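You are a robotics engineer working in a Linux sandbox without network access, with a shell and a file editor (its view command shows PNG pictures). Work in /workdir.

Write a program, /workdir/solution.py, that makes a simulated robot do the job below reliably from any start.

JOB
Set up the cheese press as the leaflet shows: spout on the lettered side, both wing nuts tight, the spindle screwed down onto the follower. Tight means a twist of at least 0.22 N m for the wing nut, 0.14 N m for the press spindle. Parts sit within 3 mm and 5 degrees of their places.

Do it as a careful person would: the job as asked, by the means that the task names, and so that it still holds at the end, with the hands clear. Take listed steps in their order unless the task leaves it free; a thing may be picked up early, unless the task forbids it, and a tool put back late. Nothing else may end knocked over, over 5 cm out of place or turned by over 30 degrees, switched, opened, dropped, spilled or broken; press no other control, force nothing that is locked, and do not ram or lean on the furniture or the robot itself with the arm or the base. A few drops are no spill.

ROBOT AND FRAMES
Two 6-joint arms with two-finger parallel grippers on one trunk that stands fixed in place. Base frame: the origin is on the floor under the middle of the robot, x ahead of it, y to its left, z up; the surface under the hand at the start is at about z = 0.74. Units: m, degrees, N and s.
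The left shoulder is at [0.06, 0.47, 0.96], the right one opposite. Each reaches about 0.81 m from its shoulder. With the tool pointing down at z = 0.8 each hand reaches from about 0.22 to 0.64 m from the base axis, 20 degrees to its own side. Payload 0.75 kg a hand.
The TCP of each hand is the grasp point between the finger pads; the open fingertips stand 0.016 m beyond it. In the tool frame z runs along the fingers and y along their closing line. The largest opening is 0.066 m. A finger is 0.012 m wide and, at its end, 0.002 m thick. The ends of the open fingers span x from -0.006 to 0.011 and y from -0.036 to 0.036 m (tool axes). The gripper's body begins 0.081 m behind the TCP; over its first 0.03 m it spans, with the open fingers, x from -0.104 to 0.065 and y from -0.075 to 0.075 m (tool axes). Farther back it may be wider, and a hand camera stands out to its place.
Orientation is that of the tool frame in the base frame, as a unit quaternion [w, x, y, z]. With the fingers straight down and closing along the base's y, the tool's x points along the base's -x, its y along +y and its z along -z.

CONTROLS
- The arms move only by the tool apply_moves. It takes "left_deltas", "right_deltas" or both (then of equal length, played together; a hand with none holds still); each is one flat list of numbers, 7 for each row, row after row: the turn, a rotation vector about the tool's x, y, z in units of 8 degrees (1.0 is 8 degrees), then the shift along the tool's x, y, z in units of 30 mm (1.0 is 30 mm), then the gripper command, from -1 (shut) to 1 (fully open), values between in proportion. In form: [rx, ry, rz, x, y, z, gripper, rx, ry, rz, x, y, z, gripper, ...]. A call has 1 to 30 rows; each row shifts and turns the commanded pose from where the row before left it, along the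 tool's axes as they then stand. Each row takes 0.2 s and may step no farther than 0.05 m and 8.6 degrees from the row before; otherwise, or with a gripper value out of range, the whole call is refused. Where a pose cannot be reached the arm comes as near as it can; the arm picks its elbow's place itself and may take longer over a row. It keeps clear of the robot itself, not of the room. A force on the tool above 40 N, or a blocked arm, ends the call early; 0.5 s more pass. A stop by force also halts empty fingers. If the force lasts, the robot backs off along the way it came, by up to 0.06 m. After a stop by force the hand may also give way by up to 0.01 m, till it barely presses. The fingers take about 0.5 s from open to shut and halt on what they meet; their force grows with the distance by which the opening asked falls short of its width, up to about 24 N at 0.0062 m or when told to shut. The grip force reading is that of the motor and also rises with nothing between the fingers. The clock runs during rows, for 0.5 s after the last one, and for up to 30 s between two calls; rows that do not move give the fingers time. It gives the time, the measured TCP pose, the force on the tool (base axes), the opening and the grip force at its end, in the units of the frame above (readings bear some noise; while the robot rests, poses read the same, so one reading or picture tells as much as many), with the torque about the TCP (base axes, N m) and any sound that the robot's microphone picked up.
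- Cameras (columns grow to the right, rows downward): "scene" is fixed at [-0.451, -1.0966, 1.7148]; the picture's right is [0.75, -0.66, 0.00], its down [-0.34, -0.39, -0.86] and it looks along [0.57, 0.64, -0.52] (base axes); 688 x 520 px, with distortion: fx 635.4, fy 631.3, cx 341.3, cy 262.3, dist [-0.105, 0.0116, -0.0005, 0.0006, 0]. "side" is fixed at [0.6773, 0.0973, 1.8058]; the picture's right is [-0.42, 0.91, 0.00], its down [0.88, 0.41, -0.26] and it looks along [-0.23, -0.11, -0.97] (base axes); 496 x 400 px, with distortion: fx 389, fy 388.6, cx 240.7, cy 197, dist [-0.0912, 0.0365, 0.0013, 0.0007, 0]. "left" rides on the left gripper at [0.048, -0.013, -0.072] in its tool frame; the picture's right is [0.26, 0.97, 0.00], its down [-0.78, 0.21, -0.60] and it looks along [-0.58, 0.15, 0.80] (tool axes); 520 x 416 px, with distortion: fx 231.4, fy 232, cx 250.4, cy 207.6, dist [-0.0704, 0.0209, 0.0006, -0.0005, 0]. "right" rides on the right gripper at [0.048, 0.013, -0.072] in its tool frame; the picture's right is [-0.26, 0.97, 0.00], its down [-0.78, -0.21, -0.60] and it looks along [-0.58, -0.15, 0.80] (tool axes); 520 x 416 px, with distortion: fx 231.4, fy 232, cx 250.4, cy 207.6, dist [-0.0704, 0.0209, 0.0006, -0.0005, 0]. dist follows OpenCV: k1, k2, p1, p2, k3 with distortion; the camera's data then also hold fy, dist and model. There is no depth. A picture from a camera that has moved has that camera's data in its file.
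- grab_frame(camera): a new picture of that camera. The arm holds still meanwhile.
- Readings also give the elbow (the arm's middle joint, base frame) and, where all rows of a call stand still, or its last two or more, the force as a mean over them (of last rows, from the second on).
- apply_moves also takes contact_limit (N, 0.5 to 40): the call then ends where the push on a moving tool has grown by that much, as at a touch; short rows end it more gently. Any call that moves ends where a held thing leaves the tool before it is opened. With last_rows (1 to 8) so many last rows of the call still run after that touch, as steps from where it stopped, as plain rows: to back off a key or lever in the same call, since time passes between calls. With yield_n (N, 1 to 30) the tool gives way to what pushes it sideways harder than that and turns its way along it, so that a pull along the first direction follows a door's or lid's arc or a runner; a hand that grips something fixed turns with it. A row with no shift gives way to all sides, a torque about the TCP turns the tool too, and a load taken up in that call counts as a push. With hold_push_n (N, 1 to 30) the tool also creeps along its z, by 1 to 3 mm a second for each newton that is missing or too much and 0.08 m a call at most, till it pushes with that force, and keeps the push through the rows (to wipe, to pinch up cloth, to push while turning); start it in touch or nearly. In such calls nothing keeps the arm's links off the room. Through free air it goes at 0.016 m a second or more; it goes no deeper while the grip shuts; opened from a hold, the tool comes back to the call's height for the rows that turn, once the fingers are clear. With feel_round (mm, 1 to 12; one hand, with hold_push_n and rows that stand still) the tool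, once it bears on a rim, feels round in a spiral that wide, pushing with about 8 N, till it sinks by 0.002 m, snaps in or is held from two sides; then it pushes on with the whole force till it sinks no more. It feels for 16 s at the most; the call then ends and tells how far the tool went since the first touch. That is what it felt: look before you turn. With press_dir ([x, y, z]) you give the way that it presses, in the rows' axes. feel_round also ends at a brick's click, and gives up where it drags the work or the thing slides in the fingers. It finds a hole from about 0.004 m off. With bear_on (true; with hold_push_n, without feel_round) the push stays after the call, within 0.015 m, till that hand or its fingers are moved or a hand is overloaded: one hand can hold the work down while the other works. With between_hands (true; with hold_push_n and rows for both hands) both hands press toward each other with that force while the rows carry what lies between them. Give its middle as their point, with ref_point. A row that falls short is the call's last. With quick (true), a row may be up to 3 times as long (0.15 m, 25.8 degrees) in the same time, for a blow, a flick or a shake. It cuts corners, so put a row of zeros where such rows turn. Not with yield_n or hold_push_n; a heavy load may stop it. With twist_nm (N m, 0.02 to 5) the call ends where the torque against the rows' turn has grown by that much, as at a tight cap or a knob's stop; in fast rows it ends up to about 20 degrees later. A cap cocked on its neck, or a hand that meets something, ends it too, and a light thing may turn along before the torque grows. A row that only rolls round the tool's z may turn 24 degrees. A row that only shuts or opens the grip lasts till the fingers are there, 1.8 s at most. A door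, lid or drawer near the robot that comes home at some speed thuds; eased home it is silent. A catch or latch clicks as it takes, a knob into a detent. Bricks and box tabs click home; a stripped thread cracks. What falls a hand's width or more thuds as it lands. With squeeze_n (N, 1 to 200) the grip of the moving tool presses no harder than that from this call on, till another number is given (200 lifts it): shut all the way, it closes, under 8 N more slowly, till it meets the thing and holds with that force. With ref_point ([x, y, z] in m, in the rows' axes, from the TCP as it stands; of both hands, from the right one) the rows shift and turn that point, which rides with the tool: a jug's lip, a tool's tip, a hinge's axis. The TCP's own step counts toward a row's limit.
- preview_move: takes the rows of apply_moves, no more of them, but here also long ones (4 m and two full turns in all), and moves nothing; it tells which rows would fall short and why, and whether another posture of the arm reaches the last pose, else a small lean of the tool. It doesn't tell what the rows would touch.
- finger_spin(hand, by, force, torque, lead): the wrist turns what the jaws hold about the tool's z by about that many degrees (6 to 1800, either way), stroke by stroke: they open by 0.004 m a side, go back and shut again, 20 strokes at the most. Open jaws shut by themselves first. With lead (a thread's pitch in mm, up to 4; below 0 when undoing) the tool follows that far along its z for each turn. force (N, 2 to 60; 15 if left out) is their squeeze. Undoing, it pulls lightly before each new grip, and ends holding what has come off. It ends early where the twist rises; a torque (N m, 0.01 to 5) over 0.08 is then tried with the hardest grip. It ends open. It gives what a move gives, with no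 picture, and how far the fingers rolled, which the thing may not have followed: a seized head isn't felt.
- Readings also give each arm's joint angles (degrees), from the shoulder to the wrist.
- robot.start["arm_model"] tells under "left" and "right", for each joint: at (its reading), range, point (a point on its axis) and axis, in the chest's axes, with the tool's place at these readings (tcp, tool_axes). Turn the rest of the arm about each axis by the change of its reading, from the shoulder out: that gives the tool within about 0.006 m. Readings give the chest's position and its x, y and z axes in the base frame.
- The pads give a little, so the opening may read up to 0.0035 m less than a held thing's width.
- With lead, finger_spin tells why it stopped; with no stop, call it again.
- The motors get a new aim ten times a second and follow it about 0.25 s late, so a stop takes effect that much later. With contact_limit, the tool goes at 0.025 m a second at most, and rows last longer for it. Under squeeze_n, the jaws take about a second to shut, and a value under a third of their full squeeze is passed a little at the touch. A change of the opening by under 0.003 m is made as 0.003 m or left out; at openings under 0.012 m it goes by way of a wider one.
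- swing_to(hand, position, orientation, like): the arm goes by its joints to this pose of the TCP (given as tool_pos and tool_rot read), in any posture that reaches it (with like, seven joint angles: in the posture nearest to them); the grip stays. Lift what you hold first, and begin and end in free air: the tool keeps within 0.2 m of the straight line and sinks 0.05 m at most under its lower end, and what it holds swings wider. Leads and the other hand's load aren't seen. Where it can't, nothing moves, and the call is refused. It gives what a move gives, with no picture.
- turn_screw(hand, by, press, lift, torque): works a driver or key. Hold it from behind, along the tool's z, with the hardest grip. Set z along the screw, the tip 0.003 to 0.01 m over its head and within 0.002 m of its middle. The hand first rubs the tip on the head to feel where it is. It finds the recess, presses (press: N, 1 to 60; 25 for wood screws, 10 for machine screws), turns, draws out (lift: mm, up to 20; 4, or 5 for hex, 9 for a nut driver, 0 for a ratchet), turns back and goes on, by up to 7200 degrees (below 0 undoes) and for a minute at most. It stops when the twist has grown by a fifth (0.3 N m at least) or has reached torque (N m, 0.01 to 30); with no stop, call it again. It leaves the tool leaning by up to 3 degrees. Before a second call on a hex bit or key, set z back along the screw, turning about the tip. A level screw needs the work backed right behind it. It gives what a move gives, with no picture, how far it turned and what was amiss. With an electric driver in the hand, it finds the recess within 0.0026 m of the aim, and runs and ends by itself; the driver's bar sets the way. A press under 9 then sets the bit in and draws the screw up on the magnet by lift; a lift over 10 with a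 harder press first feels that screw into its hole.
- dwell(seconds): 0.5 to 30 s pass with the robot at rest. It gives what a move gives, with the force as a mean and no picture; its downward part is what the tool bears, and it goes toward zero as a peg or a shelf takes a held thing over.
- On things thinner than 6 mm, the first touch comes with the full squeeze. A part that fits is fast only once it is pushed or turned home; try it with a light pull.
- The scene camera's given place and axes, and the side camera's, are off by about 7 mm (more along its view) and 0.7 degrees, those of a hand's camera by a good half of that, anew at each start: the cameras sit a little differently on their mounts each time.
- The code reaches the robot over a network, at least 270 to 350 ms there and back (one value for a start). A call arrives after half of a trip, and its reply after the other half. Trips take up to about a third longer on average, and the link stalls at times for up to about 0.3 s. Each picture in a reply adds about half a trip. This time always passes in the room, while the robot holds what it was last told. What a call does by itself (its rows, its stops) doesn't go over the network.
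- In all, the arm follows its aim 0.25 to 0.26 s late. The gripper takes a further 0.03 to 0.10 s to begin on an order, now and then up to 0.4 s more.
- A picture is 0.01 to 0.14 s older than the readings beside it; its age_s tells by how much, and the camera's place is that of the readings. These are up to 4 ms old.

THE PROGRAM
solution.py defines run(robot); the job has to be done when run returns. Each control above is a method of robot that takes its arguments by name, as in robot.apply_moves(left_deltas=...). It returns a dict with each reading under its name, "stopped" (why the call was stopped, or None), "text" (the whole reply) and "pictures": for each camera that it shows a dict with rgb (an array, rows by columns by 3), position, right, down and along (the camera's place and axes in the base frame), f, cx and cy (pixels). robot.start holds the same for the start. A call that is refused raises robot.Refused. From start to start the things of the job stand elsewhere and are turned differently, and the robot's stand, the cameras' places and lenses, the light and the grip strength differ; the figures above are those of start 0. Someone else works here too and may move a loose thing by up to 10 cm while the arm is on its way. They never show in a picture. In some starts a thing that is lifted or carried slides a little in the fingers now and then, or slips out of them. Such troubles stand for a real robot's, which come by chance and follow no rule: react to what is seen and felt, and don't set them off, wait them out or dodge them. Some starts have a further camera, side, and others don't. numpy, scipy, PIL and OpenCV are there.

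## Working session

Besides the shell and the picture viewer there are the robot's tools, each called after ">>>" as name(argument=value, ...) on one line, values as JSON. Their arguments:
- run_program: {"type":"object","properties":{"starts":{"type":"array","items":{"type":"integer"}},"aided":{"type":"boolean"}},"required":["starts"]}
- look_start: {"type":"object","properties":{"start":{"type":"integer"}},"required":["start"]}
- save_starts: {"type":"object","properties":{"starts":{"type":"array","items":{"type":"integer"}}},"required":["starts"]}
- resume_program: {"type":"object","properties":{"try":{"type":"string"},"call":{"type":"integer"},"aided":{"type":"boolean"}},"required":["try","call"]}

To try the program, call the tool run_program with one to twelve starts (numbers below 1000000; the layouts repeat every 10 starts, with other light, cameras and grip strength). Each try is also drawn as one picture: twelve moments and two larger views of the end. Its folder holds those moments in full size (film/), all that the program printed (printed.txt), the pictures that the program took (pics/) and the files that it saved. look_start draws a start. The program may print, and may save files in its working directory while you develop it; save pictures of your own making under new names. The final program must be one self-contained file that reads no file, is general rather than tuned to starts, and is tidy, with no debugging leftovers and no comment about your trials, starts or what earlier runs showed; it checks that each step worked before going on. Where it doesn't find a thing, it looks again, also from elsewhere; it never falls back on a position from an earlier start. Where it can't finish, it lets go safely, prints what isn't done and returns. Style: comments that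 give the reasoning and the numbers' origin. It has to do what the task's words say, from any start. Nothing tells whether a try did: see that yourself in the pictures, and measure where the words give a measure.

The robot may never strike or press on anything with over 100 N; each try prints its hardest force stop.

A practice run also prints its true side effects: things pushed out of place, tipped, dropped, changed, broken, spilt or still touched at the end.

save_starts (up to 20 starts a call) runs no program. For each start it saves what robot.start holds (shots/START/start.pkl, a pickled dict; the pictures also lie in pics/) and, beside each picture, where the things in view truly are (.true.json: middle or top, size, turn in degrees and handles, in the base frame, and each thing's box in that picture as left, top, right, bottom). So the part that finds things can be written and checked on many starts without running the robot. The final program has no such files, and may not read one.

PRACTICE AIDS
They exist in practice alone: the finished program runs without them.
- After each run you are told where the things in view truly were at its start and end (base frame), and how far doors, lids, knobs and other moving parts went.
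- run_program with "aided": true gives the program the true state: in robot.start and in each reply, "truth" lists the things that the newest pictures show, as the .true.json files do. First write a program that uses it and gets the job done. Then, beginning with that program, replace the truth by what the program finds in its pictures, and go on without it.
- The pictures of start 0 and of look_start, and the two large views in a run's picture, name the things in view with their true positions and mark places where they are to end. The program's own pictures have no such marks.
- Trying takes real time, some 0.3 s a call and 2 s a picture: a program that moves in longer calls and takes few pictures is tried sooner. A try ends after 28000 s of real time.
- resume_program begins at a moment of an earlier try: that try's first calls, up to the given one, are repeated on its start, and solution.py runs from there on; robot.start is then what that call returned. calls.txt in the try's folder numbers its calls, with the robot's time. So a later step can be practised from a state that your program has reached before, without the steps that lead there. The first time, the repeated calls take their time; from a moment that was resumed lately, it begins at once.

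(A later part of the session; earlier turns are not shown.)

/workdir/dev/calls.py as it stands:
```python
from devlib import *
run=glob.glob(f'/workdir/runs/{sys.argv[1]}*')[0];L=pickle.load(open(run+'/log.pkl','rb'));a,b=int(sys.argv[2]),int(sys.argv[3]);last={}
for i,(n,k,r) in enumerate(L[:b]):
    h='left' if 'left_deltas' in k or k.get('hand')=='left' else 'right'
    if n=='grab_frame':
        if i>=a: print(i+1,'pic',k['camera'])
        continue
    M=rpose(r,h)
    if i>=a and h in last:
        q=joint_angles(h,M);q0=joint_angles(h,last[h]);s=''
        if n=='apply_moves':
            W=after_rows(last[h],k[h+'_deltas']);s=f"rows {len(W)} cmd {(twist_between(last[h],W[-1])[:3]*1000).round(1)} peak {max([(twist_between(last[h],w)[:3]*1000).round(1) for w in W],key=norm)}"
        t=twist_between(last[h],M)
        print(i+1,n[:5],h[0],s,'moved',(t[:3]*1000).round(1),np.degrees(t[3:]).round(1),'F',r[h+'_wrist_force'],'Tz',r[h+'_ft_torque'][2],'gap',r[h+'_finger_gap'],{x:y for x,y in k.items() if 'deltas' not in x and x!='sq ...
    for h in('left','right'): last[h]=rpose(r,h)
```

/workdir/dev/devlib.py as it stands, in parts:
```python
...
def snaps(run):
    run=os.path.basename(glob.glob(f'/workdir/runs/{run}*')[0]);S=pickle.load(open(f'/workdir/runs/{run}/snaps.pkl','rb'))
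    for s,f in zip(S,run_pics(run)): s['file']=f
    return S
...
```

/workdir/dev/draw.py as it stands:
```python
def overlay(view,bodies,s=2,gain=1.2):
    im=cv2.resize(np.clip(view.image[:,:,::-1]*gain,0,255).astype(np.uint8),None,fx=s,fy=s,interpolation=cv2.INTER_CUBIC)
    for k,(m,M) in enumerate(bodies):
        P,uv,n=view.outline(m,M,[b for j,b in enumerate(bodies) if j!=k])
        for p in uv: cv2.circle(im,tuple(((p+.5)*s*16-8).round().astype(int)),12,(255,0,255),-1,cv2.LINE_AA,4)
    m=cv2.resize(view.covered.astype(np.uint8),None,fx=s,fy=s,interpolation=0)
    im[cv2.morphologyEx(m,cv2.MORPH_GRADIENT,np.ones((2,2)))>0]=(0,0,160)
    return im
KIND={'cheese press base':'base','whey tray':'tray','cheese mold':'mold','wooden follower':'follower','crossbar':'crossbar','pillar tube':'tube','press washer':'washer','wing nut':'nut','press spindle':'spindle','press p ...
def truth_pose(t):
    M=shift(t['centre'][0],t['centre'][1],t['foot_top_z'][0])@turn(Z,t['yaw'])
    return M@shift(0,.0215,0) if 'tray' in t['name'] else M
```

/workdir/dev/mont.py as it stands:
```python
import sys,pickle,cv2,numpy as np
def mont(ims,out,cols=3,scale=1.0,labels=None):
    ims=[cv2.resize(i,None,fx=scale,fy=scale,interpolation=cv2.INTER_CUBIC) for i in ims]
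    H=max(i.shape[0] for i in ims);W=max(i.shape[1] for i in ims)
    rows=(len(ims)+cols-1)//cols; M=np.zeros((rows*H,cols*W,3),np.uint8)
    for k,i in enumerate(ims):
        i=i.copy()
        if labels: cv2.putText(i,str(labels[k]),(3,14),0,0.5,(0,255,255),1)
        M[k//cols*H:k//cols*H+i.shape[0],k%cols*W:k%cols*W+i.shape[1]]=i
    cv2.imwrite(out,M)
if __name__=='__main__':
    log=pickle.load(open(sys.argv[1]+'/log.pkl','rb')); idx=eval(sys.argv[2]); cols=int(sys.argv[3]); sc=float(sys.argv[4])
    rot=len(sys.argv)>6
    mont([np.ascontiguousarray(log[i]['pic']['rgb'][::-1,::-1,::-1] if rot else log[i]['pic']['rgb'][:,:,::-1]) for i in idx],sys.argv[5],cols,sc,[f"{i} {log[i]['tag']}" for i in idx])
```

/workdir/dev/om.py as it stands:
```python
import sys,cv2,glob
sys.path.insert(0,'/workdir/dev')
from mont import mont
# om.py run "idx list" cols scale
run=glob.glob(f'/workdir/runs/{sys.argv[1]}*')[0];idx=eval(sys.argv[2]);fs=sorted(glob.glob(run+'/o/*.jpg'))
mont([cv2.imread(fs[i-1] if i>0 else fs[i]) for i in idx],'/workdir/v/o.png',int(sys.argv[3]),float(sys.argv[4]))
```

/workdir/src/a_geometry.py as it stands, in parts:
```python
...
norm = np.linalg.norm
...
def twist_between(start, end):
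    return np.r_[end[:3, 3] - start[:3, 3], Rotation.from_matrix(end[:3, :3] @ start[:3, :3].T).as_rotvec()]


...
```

```bash
cd /workdir/dev; cat > tr.py <<'E'
from devlib import *
# tr.py run a b [kinds]: estimate against truth for each look
run=os.path.basename(glob.glob(f'/workdir/runs/{sys.argv[1]}*')[0]);L=pickle.load(open(f'/workdir/runs/{run}/log.pkl','rb'));S=pickle.load(open(f'/workdir/runs/{run}/snaps.pkl','rb'));a,b=int(sys.argv[2]),int(sys.argv[3]);kinds=sys.argv[4].split(',')
for k,s in enumerate(S):
    if a<=s['call']<=b:
        T=L[s['call']-1][2].get('truth') or []
        for i,(n,M,par) in enumerate(s['things']):
            if n in kinds:
                c=[t for t in T if KIND[t['name']]==n]
                if not c: continue
                t=min(c,key=lambda t:norm(np.array(t['centre'])-M[:3,3]));e=twist_between(truth_pose(t),M)
                print(k+1,'c',s['call'],s['side'][0],n,par,'q',round(s['fits'].get(i,-1),2),'true',t['centre'],t['foot_top_z'],t['yaw'],t['tilt'],'err',(e[:3]*1000).round(1),np.degrees(e[3:]).round(1))
E
python3 tr.py 011_start0 60 260 base,tray,mold,follower | awk 'NR%1==0' | cut -c1-170 | grep -e base -e "tray base" -e "mold base" -e "follower base" | head -70
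```

```text
13 c 60 l base None q 0.93 true [0.471, -0.015, 0.843] [0.74, 0.945] -56.0 0 err [-1.  -0.4  4.1] [0.  0.  0.2]
14 c 62 l base None q 0.92 true [0.471, -0.015, 0.843] [0.74, 0.945] -56.0 0 err [-0.9 -0.4  4.2] [-0.   0.1  0.2]
15 c 66 l base None q 0.99 true [0.471, -0.015, 0.843] [0.74, 0.945] -56.0 0 err [-0.6 -0.2  4.2] [-0.  -0.   0.2]
16 c 68 l base None q 0.92 true [0.471, -0.015, 0.843] [0.74, 0.945] -56.0 0 err [-0.6 -0.2  4.3] [-0.1 -0.   0.2]
17 c 78 l base None q 0.87 true [0.403, 0.048, 0.843] [0.74, 0.945] -40.0 0 err [-1.6 -0.6  4.1] [-0.1 -0.  -0. ]
18 c 80 l base None q 0.92 true [0.403, 0.048, 0.843] [0.74, 0.945] -40.0 0 err [-1.4 -0.5  4.2] [-0.1 -0.   0. ]
19 c 83 l base None q 0.81 true [0.403, 0.048, 0.843] [0.74, 0.945] -40.0 0 err [-1.5 -0.5  4.2] [-0.1 -0.   0. ]
20 c 86 l base None q 0.81 true [0.403, 0.048, 0.843] [0.74, 0.945] -40.0 0 err [-1.5 -0.6  4.3] [-0.  -0.1  0. ]
21 c 91 l base None q -1 true [0.403, 0.048, 0.843] [0.74, 0.945] -40.0 0 err [-1.5 -0.6  4.3] [-0.  -0.1  0. ]
22 c 93 l base None q 1.0 true [0.403, 0.048, 0.843] [0.74, 0.945] -40.0 0 err [-1.6 -0.6  4.2] [-0.  -0.1  0. ]
23 c 95 l base None q 1.0 true [0.403, 0.048, 0.843] [0.74, 0.945] -40.0 0 err [-1.7 -0.6  4.2] [-0.1 -0.1  0. ]
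24 c 110 l base None q 0.96 true [0.403, 0.048, 0.843] [0.74, 0.945] -40.0 0 err [-1.7 -0.4  4.2] [-0.1 -0.1  0. ]
24 c 110 l tray base q 0.92 true [0.391, 0.03, 0.785] [0.775, 0.795] -40.0 0 err [-2.  -0.2 -0.4] [ 0.  -0.2  0.4]
25 c 114 l base None q -1 true [0.403, 0.048, 0.843] [0.74, 0.945] -40.0 0 err [-2.  -0.5  4.3] [-0.1 -0.1  0.1]
25 c 114 l tray base q -1 true [0.391, 0.03, 0.785] [0.775, 0.795] -40.0 0 err [-2.3 -0.4 -0.4] [ 0.  -0.2  0.4]
26 c 116 l base None q -1 true [0.403, 0.048, 0.843] [0.74, 0.945] -40.0 0 err [-2.  -0.5  4.3] [-0.1 -0.1  0.1]
26 c 116 l tray base q -1 true [0.391, 0.03, 0.785] [0.775, 0.795] -40.0 0 err [-2.3 -0.4 -0.4] [ 0.  -0.2  0.4]
27 c 120 l base None q -1 true [0.403, 0.048, 0.843] [0.74, 0.945] -40.0 0 err [-2.  -0.5  4.3] [-0.1 -0.   0.1]
27 c 120 l tray base q -1 true [0.391, 0.03, 0.785] [0.775, 0.795] -40.0 0 err [-2.3 -0.4 -0.4] [ 0.  -0.2  0.4]
28 c 122 l base None q 0.9 true [0.403, 0.048, 0.843] [0.74, 0.945] -40.0 0 err [-2.  -0.5  4.3] [-0.1 -0.1  0.1]
28 c 122 l tray base q 0.99 true [0.391, 0.03, 0.785] [0.775, 0.795] -40.0 0 err [-2.2 -0.3 -0.5] [-0.1 -0.2  0.4]
29 c 124 l base None q 0.97 true [0.403, 0.048, 0.843] [0.74, 0.945] -40.0 0 err [-2.  -0.4  4.3] [-0.1 -0.1  0.1]
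29 c 124 l tray base q 0.89 true [0.391, 0.03, 0.785] [0.775, 0.795] -40.0 0 err [-2.2 -0.3 -0.5] [-0.1 -0.2  0.4]
30 c 135 l base None q 0.93 true [0.403, 0.048, 0.843] [0.74, 0.945] -40.0 0 err [-2.  -0.4  4.3] [-0.1 -0.1  0.1]
30 c 135 l tray base q 0.91 true [0.391, 0.03, 0.785] [0.775, 0.795] -40.0 0 err [-2.2 -0.2 -0.5] [-0.  -0.2  0.5]
30 c 135 l mold base q 0.93 true [0.406, 0.046, 0.821] [0.779, 0.864] 82.0 0 err [-1.9  0.  -0.5] [-0. -0. -2.]
31 c 138 l base None q -1 true [0.403, 0.048, 0.843] [0.74, 0.945] -40.0 0 err [-2.3 -0.6  4.3] [-0.1 -0.   0.1]
31 c 138 l tray base q -1 true [0.391, 0.03, 0.785] [0.775, 0.795] -40.0 0 err [-2.4 -0.4 -0.5] [-0.  -0.2  0.5]
31 c 138 l mold base q -1 true [0.406, 0.046, 0.821] [0.779, 0.864] 82.0 0 err [-2.1 -0.2 -0.5] [-0.  -0.  -1.9]
32 c 140 l base None q -1 true [0.403, 0.048, 0.843] [0.74, 0.945] -40.0 0 err [-2.3 -0.6  4.3] [-0.1 -0.   0.1]
32 c 140 l tray base q -1 true [0.391, 0.03, 0.785] [0.775, 0.795] -40.0 0 err [-2.5 -0.4 -0.5] [-0.  -0.2  0.6]
32 c 140 l mold base q -1 true [0.406, 0.046, 0.821] [0.779, 0.864] 82.0 0 err [-2.2 -0.2 -0.4] [-0.  -0.  -1.9]
33 c 146 l base None q -1 true [0.403, 0.048, 0.843] [0.74, 0.945] -40.0 0 err [-2.3 -0.6  4.3] [-0.1 -0.   0.1]
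33 c 146 l tray base q -1 true [0.391, 0.03, 0.785] [0.775, 0.795] -40.0 0 err [-2.5 -0.4 -0.5] [-0.  -0.2  0.6]
33 c 146 l mold base q -1 true [0.406, 0.046, 0.821] [0.779, 0.864] 82.0 0 err [-2.2 -0.2 -0.4] [-0.  -0.  -1.9]
34 c 148 l base None q 1.0 true [0.403, 0.048, 0.843] [0.74, 0.945] -40.0 0 err [-2.4 -0.6  4.2] [-0.1 -0.   0.1]
34 c 148 l tray base q 0.99 true [0.391, 0.03, 0.785] [0.775, 0.795] -40.0 0 err [-2.6 -0.4 -0.6] [ 0.  -0.2  0.5]
34 c 148 l mold base q 0.96 true [0.406, 0.046, 0.821] [0.779, 0.864] 82.0 0 err [-2.3 -0.2 -0.5] [ 0.1  0.  -2. ]
35 c 150 l base None q 0.98 true [0.403, 0.048, 0.843] [0.74, 0.945] -40.0 0 err [-2.4 -0.6  4.2] [-0.1 -0.   0.1]
35 c 150 l tray base q 0.99 true [0.391, 0.03, 0.785] [0.775, 0.795] -40.0 0 err [-2.6 -0.4 -0.5] [ 0.  -0.1  0.5]
35 c 150 l mold base q 0.9 true [0.406, 0.046, 0.821] [0.779, 0.864] 82.0 0 err [-2.3 -0.1 -0.4] [ 0.2  0.  -1.9]
36 c 165 l base None q 1.0 true [0.403, 0.048, 0.843] [0.74, 0.945] -40.0 0 err [-2.4 -0.6  4.2] [-0.1 -0.   0.1]
36 c 165 l tray base q 0.96 true [0.391, 0.03, 0.785] [0.775, 0.795] -40.0 0 err [-2.6 -0.4 -0.5] [ 0.  -0.1  0.5]
36 c 165 l mold base q 0.39 true [0.405, 0.048, 0.821] [0.779, 0.864] 82.0 0 err [-1.3 -2.1 -0.4] [ 0.2  0.  -1.9]
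37 c 181 l base None q 1.0 true [0.403, 0.048, 0.843] [0.74, 0.945] -40.0 0 err [-2.4 -0.6  4.2] [-0.1 -0.   0.1]
37 c 181 l tray base q 0.97 true [0.391, 0.03, 0.785] [0.775, 0.795] -40.0 0 err [-2.7 -0.4 -0.5] [ 0.  -0.1  0.5]
37 c 181 l mold base q 0.34 true [0.405, 0.048, 0.821] [0.779, 0.864] 82.0 0 err [-1.3 -2.1 -0.4] [ 0.2  0.  -1.9]
38 c 197 l base None q 1.0 true [0.403, 0.048, 0.843] [0.74, 0.945] -40.0 0 err [-2.4 -0.6  4.2] [-0.1 -0.   0.1]
38 c 197 l tray base q 0.99 true [0.391, 0.03, 0.785] [0.775, 0.795] -40.0 0 err [-2.7 -0.4 -0.5] [ 0.  -0.1  0.5]
38 c 197 l mold base q 0.85 true [0.406, 0.047, 0.821] [0.779, 0.864] 83.0 0 err [-2.4 -1.  -0.3] [ 0.2  0.  -2.9]
39 c 210 l base None q 0.99 true [0.403, 0.048, 0.843] [0.74, 0.945] -40.0 0 err [-2.4 -0.5  4.2] [-0.1 -0.   0.1]
39 c 210 l tray base q 0.96 true [0.391, 0.03, 0.785] [0.775, 0.795] -40.0 0 err [-2.7 -0.3 -0.5] [ 0.1 -0.1  0.5]
39 c 210 l mold base q 0.9 true [0.406, 0.047, 0.821] [0.779, 0.864] 83.0 0 err [-2.4 -0.9 -0.4] [ 0.2  0.  -2.8]
39 c 210 l follower base q 0.85 true [0.407, 0.046, 0.859] [0.837, 0.882] -162.0 0 err [-2.6 -0.5  1.6] [-0.8 -0.2  2.1]
40 c 215 r base None q 0.88 true [0.403, 0.048, 0.843] [0.74, 0.945] -40.0 0 err [-2.4 -0.5  4.2] [-0.1 -0.1  0.1]
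40 c 215 r tray base q 1.0 true [0.391, 0.03, 0.785] [0.775, 0.795] -40.0 0 err [-2.7 -0.3 -0.5] [-0.  -0.2  0.5]
40 c 215 r mold base q 0.89 true [0.406, 0.047, 0.821] [0.779, 0.864] 83.0 0 err [-2.4 -0.8 -0.6] [ 0.2  0.  -2.8]
40 c 215 r follower base q -1 true [0.407, 0.046, 0.859] [0.837, 0.882] -162.0 0 err [-2.7 -0.5  1.5] [-0.8 -0.2  2.1]
41 c 219 r base None q 0.89 true [0.403, 0.048, 0.843] [0.74, 0.945] -40.0 0 err [-2.4 -0.4  4.2] [-0.  -0.1  0.1]
41 c 219 r tray base q 0.89 true [0.391, 0.03, 0.785] [0.775, 0.795] -40.0 0 err [-2.7 -0.3 -0.5] [-0.1 -0.2  0.5]
41 c 219 r mold base q 1.0 true [0.406, 0.047, 0.821] [0.779, 0.864] 83.0 0 err [-2.4 -0.8 -0.6] [ 0.1  0.1 -2.8]
41 c 219 r follower base q -1 true [0.407, 0.046, 0.859] [0.837, 0.882] -162.0 0 err [-2.7 -0.4  1.5] [-0.8 -0.2  2.1]
42 c 236 r base None q 0.26 true [0.342, -0.022, 0.843] [0.74, 0.945] -83.0 0 err [-33.1 -75.2   4.2] [  0.    0.  -14.4]
42 c 236 r tray base q 0.4 true [0.321, -0.027, 0.785] [0.775, 0.795] -82.0 0 err [-33.7 -75.2  -0.5] [ -0.2  -0.1 -15.1]
42 c 236 r mold base q 0.49 true [0.343, -0.026, 0.821] [0.779, 0.864] 40.0 0 err [-33.6 -74.5  -0.6] [  0.2  -0.1 -17.4]
42 c 236 r follower base q 0.29 true [0.344, -0.028, 0.859] [0.837, 0.882] 154.0 0 err [-34.7 -73.5   1.5] [ -0.6   0.5 -11.4]
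43 c 238 r base None q 0.32 true [0.342, -0.022, 0.843] [0.74, 0.945] -83.0 0 err [-33.1 -75.2   4.2] [  0.    0.  -14.4]
43 c 238 r tray base q 0.26 true [0.321, -0.027, 0.785] [0.775, 0.795] -82.0 0 err [-33.7 -75.2  -0.5] [ -0.2  -0.1 -15.1]
43 c 238 r mold base q 0.28 true [0.343, -0.026, 0.821] [0.779, 0.864] 40.0 0 err [-33.6 -74.5  -0.6] [  0.2  -0.1 -17.4]
43 c 238 r follower base q 0.5 true [0.344, -0.028, 0.859] [0.837, 0.882] 154.0 0 err [-34.7 -73.5   1.5] [ -0.6   0.5 -11.4]
```

```bash
cd /workdir/dev; python3 calls.py 011_start0 222 240 | cut -c1-220;  python3 calls.py 011_start1 48 62| cut -c1-220; python3 calls.py 011_start4 42 55| cut -c1-220
```

```text
223 apply r rows 5 cmd [-14.3 -19.    5.1] peak [-14.3 -19.    5.1] moved [ -8.4 -23.8  -4.2] [-0.4 -0.3 -1.8] F [13.2, 7.9, -7.9] Tz 0.02 gap 0.0078  
224 apply r rows 5 cmd [-24.1 -12.9   1. ] peak [-24.1 -12.9   1. ] moved [-17.6 -21.3  -2.8] [-0.8 -0.1 -0.3] F [12.4, 3.8, -8.7] Tz -0.06 gap 0.0078  
225 apply r rows 5 cmd [-24.3 -10.8   1. ] peak [-24.3 -10.8   1. ] moved [-22.2 -14.8  -0.9] [-0.7 -0.2  0.6] F [8.2, 1.7, -10.4] Tz -0.24 gap 0.0078  
226 apply r rows 5 cmd [ -6.1 -28.7   1.3] peak [ -6.1 -28.7   1.3] moved [-18.9 -17.9  -0.3] [0.2 0.1 0.1] F [10.8, 5.5, -12.5] Tz 0.12 gap 0.0078  
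227 apply r rows 5 cmd [-16.1 -18.3  -0.5] peak [-16.1 -18.3  -0.5] moved [-18.  -16.1   0.2] [-0.3 -0.2 -0.3] F [9.5, 5.3, -7.0] Tz 0.04 gap 0.0078  
228 apply r rows 5 cmd [-19.6 -18.    0.1] peak [-19.6 -18.    0.1] moved [-20.5 -15.2   0.8] [0.4 0.1 0.3] F [7.3, 5.3, -6.9] Tz -0.09 gap 0.0078  
229 apply r rows 5 cmd [-19.2 -18.8  -1.4] peak [-19.2 -18.8  -1.4] moved [-15.4 -18.2   8.9] [ 0.4 -0.9  0.2] F [-0.7, -0.1, 0.9] Tz -0.14 gap 0.0002  stopped in row 5 (right hand): the held 
230 apply r rows 5 cmd [-19.8 -18.9  -6.6] peak [-19.8 -18.9  -6.6] moved [-21.  -17.  -11.1] [-1.3  1.2  0.1] F [5.4, 2.3, -4.4] Tz 0.19 gap 0.0002  
231 apply r rows 5 cmd [-18.5 -18.4   1.5] peak [-18.5 -18.4   1.5] moved [-17.7 -18.6   1. ] [ 0.   0.2 -0.3] F [5.0, 1.9, -4.4] Tz 0.01 gap 0.0002  
232 apply r rows 5 cmd [-18.4 -17.8  -0.6] peak [-18.4 -17.8  -0.6] moved [-17.9 -18.4   0.7] [-0.  -0.3  0.4] F [5.0, 3.1, -4.4] Tz -0.02 gap 0.0002  
233 apply r rows 3 cmd [ -3.4  -0.5 -10.3] peak [ -3.4  -0.5 -10.3] moved [-0.6 -0.4 -1.9] [-0.1 -0.1 -0.3] F [1.1, -0.1, 2.5] Tz 0.16 gap 0.0002  
234 apply r rows 1 cmd [ 3.4 -0.2  4.8] peak [ 3.4 -0.2  4.8] moved [-0.2 -0.2 -0.2] [-0.   0.1  0.1] F [0.4, 0.6, -2.2] Tz 0.02 gap 0.0002  
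235 apply r rows 1 cmd [0. 0. 0.] peak [0. 0. 0.] moved [-0.3 -0.3 -0.1] [-0.2 -0.1  0.1] F [0.7, -0.6, -2.0] Tz 0.03 gap 0.0659  
236 pic right
237 apply r rows 9 cmd [  8.3 -21.4  57.7] peak [ 10.7 -21.   62.9] moved [ 10.  -22.3  57.9] [ 0.6 -0.1 -0. ] F [0.5, -0.4, -1.3] Tz 0.01 gap 0.0659  
238 pic right
239 apply r rows 8 cmd [ -7.6  28.3 -13.6] peak [ -7.9  28.9 -16.1] moved [ -7.9  28.6 -14.9] [ 0.7 -0.4 15.1] F [1.9, -0.8, -1.1] Tz 0.08 gap 0.0659  
240 apply r rows 1 cmd [ 0. -0. -0.] peak [ 0. -0. -0.] moved [-0.2  0.   0.2] [-0.   0.   0.1] F [-2.3, -0.7, -0.2] Tz -0.14 gap 0.05  
49 apply l rows 5 cmd [-25.   -5.6   0.7] peak [-25.   -5.6   0.7] moved [-24.4  -5.3   0.7] [-0.   0.1 -3.5] F [9.3, -4.6, -1.0] Tz 0.09 gap 0.0034  
50 apply l rows 4 cmd [-19.1  -0.    0. ] peak [-19.1  -0.    0. ] moved [-19.5  -0.5   1.1] [-0.3 -0.1 -3. ] F [8.7, -2.4, -0.7] Tz 0.09 gap 0.002  
51 apply l rows 4 cmd [-19.4   2.5  -2.6] peak [-19.4   2.5  -2.6] moved [-19.3   2.   -1.2] [ 0.2  0.2 -3.4] F [8.8, -3.2, 0.5] Tz 0.04 gap 0.001  
52 apply l rows 4 cmd [-18.4  -1.3   0.3] peak [-18.4  -1.3   0.3] moved [-22.   -2.3  -0.2] [-0.  -0.  -3.2] F [5.5, -4.3, -2.6] Tz 0.08 gap 0.0  
53 apply l rows 4 cmd [-15.7   2.1  -0.4] peak [-15.7   2.1  -0.4] moved [-12.    1.9  -0.4] [-0.2 -0.  -1.8] F [9.7, -4.6, 0.0] Tz 0.07 gap 0.0  
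54 apply l rows 4 cmd [-22.5   0.2   0. ] peak [-22.5   0.2   0. ] moved [-24.    0.7  -1.9] [ 0.3  0.1 -4.2] F [8.2, -5.4, -3.0] Tz 0.03 gap 0.0  
55 apply l rows 4 cmd [-17.5  -1.1   2.7] peak [-17.5  -1.1   2.7] moved [-17.3  -1.    6.1] [-0.4 -0.1 -2.6] F [0.1, 0.0, -0.7] Tz -0.1 gap 0.0  stopped in row 4 (left hand): the held t
56 apply l rows 4 cmd [-21.3   1.    1.5] peak [-21.3   1.    1.5] moved [-4.6  3.2 -0.4] [-0.5 -0.4 -0.9] F [10.4, -7.2, -1.2] Tz -0.24 gap 0.0  
57 apply l rows 4 cmd [-16.1  -1.1 -13.6] peak [-16.1  -1.1 -13.6] moved [-4.7  1.9 -1. ] [ 0.7  0.9 -0.6] F [5.9, 4.0, 8.4] Tz 0.02 gap 0.0  
58 apply l rows 1 cmd [27.7  6.5 10.9] peak [27.7  6.5 10.9] moved [0.  0.  0.2] [-0.1  0.1  0. ] F [0.1, -2.1, -0.6] Tz -0.09 gap 0.0  
59 apply l rows 1 cmd [0. 0. 0.] peak [0. 0. 0.] moved [ 0.1  0.5 -1.3] [ 0.1 -0.2  0.1] F [3.9, -2.7, -1.4] Tz -0.13 gap 0.066  
60 pic left
61 apply l rows 9 cmd [17.5 14.9 56.5] peak [19.9 14.4 64.5] moved [17.5 15.4 55.8] [0.2 0.1 0.2] F [0.2, 0.0, -1.9] Tz 0.0 gap 0.066  
62 pic left
43 apply r rows 4 cmd [ 0.6 -0.3  0.5] peak [ 1.5 -1.6 -5.4] moved [ 3.8 -0.2  3.4] [-0.  -1.  -0.4] F [-0.9, -0.2, 0.3] Tz 0.07 gap 0.0495  
44 apply r rows 4 cmd [-0.2 -0.1 -0.2] peak [-3.3 -1.4 -9.7] moved [-1.3  0.4 -0.9] [-0.1  0.5  0.1] F [-3.6, -3.8, -1.0] Tz 0.13 gap 0.0495  
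45 apply r rows 1 cmd [-0.  0.  0.] peak [-0.  0.  0.] moved [1.1 0.1 0.8] [ 0.3 -0.  -0. ] F [-0.2, 1.9, 3.1] Tz -0.12 gap 0.0077  
46 apply r rows 5 cmd [-25.2   1.    5. ] peak [-25.2   1.    5. ] moved [-19.9  -5.3  -2.1] [-0.3 -0.9 -0.3] F [11.7, 8.7, -4.4] Tz -0.1 gap 0.0078  
47 apply r rows 5 cmd [-29.6   3.5  -0.5] peak [-29.6   3.5  -0.5] moved [-25.7  -2.3  -2.3] [-0.3  0.2 -1. ] F [9.3, 5.5, -5.3] Tz 0.06 gap 0.0078  
48 apply r rows 5 cmd [-29.3   6.1   1.4] peak [-29.3   6.1   1.4] moved [-38.   15.9   2.6] [0.2 0.  2.1] F [-2.2, -2.3, 0.4] Tz 0.1 gap 0.0  stopped in row 4 (right hand): the held 
49 apply r rows 4 cmd [-17.6  -9.7   3.7] peak [-17.6  -9.7   3.7] moved [-17.2  -9.5  -4.8] [-1.  -0.3 -0.9] F [5.6, 6.1, -4.5] Tz 0.04 gap 0.0  
50 apply r rows 5 cmd [-24.3   1.5   4.2] peak [-24.3   1.5   4.2] moved [-23.7   1.6   5.7] [ 0.3 -0.6  0. ] F [4.3, 5.9, -3.3] Tz 0.09 gap 0.0  
51 apply r rows 5 cmd [-26.7  -0.3  -2.4] peak [-26.7  -0.3  -2.4] moved [-27.1   0.9  -1.2] [ 0.3  0.5 -0.4] F [3.5, 6.5, -4.8] Tz 0.12 gap 0.0  
52 apply r rows 4 cmd [-25.2   0.2  -1.1] peak [-25.2   0.2  -1.1] moved [-24.3  -0.6  -0.9] [-0.1  0.1 -0.7] F [2.9, 4.4, -4.6] Tz 0.11 gap 0.0  
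53 apply r rows 5 cmd [-24.2   0.3   0.8] peak [-24.2   0.3   0.8] moved [-23.4   1.3   2. ] [-0.5 -0.4  0.7] F [3.6, 6.4, -4.4] Tz 0.17 gap 0.0  
54 apply r rows 5 cmd [-26.8  -2.3  -2.2] peak [-26.8  -2.3  -2.2] moved [-26.1  -4.   -1.3] [-0.   0.  -0.5] F [2.9, 6.3, -4.5] Tz 0.14 gap 0.0  
55 apply r rows 5 cmd [-24.4   2.9  -0. ] peak [-24.4   2.9  -0. ] moved [-23.6   3.4   0. ] [-0.  -0.1  0. ] F [2.6, 5.7, -4.5] Tz 0.15 gap 0.0  
```

```bash
cd /workdir/dev; python3 tr.py 011_start6 55 170 base,tray,mold,follower | cut -c1-150 | grep -v "q -1" | grep -e "c 87" -e "c 115" -e "c 165" -e "c 7[0-9]" -e "c 6"; python3 om.py 011_start0 "[17,22,24,28,39,41]" 3 0.55
```

```text
15 c 62 l tray None q 0.91 true [0.5, 0.284, 0.75] [0.74, 0.76] -93.0 0 err [ 0.1 -0.5 -0.2] [ 0.1 -0.   0.2]
15 c 62 l follower None q 0.96 true [0.743, 0.368, 0.762] [0.74, 0.785] -85.0 0 err [ 0.  -0.8 -0.2] [0. 0. 0.]
16 c 65 l tray None q 0.9 true [0.5, 0.284, 0.75] [0.74, 0.76] -93.0 0 err [ 0.1 -0.5 -0.3] [ 0.1 -0.   0.2]
16 c 65 l follower None q 0.97 true [0.743, 0.368, 0.762] [0.74, 0.785] -85.0 0 err [ 0.  -0.8 -0.2] [0. 0. 0.]
17 c 71 l tray left q 0.85 true [0.498, 0.278, 0.785] [0.773, 0.796] -89.0 1 err [ 0.  -0.3  3.1] [-0.6  1.2 -1.3]
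17 c 71 l follower None q 0.98 true [0.743, 0.368, 0.762] [0.74, 0.785] -85.0 0 err [ 0.1 -0.8 -0.2] [0. 0. 0.]
18 c 73 l base None q 0.91 true [0.384, 0.102, 0.843] [0.74, 0.945] -32.0 0 err [0.1 0.8 3.8] [-0.2  0.1  0.4]
18 c 73 l tray left q 0.76 true [0.371, 0.082, 0.82] [0.806, 0.834] -30.0 2 err [ 1.2 -0.2  5.4] [ 0.4 -0.2 -1.4]
19 c 75 l base None q 0.78 true [0.384, 0.102, 0.843] [0.74, 0.945] -32.0 0 err [0.1 0.9 3.9] [-0.2  0.1  0.4]
19 c 75 l tray left q 0.71 true [0.373, 0.085, 0.807] [0.793, 0.82] -30.0 2 err [1.  0.  4.4] [-0.  -0.1 -1.4]
20 c 87 l base None q 0.95 true [0.384, 0.102, 0.843] [0.74, 0.945] -32.0 0 err [0.2 0.9 3.9] [-0.2  0.1  0.4]
20 c 87 l tray base q 0.95 true [0.373, 0.083, 0.785] [0.775, 0.795] -31.0 0 err [ 1.1  0.3 -1.6] [-0.5 -0.2 -4.3]
26 c 115 l base None q 0.91 true [0.384, 0.102, 0.843] [0.74, 0.945] -32.0 0 err [0.1 1.1 4. ] [-0.2  0.1  0.3]
26 c 115 l tray base q 0.86 true [0.373, 0.083, 0.785] [0.775, 0.795] -31.0 0 err [ 1.   0.5 -1.5] [-0.5 -0.4 -4.4]
26 c 115 l mold base q 0.9 true [0.384, 0.1, 0.821] [0.779, 0.864] 163.0 0 err [ 1.2  1.3 -0.8] [-0.1  0.3  0.2]
34 c 165 l base None q 0.9 true [0.384, 0.102, 0.843] [0.74, 0.945] -32.0 0 err [0.  1.  4.5] [-0.1  0.2  0.4]
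34 c 165 l mold base q 0.45 true [0.383, 0.101, 0.821] [0.779, 0.864] 163.0 0 err [ 2.3  0.3 -0.5] [ 0.1 -0.   0.1]
34 c 165 l follower base q 0.8 true [0.384, 0.1, 0.859] [0.837, 0.882] 163.0 0 err [0.7 1.5 1.9] [-1.6  0.8  0.9]
```

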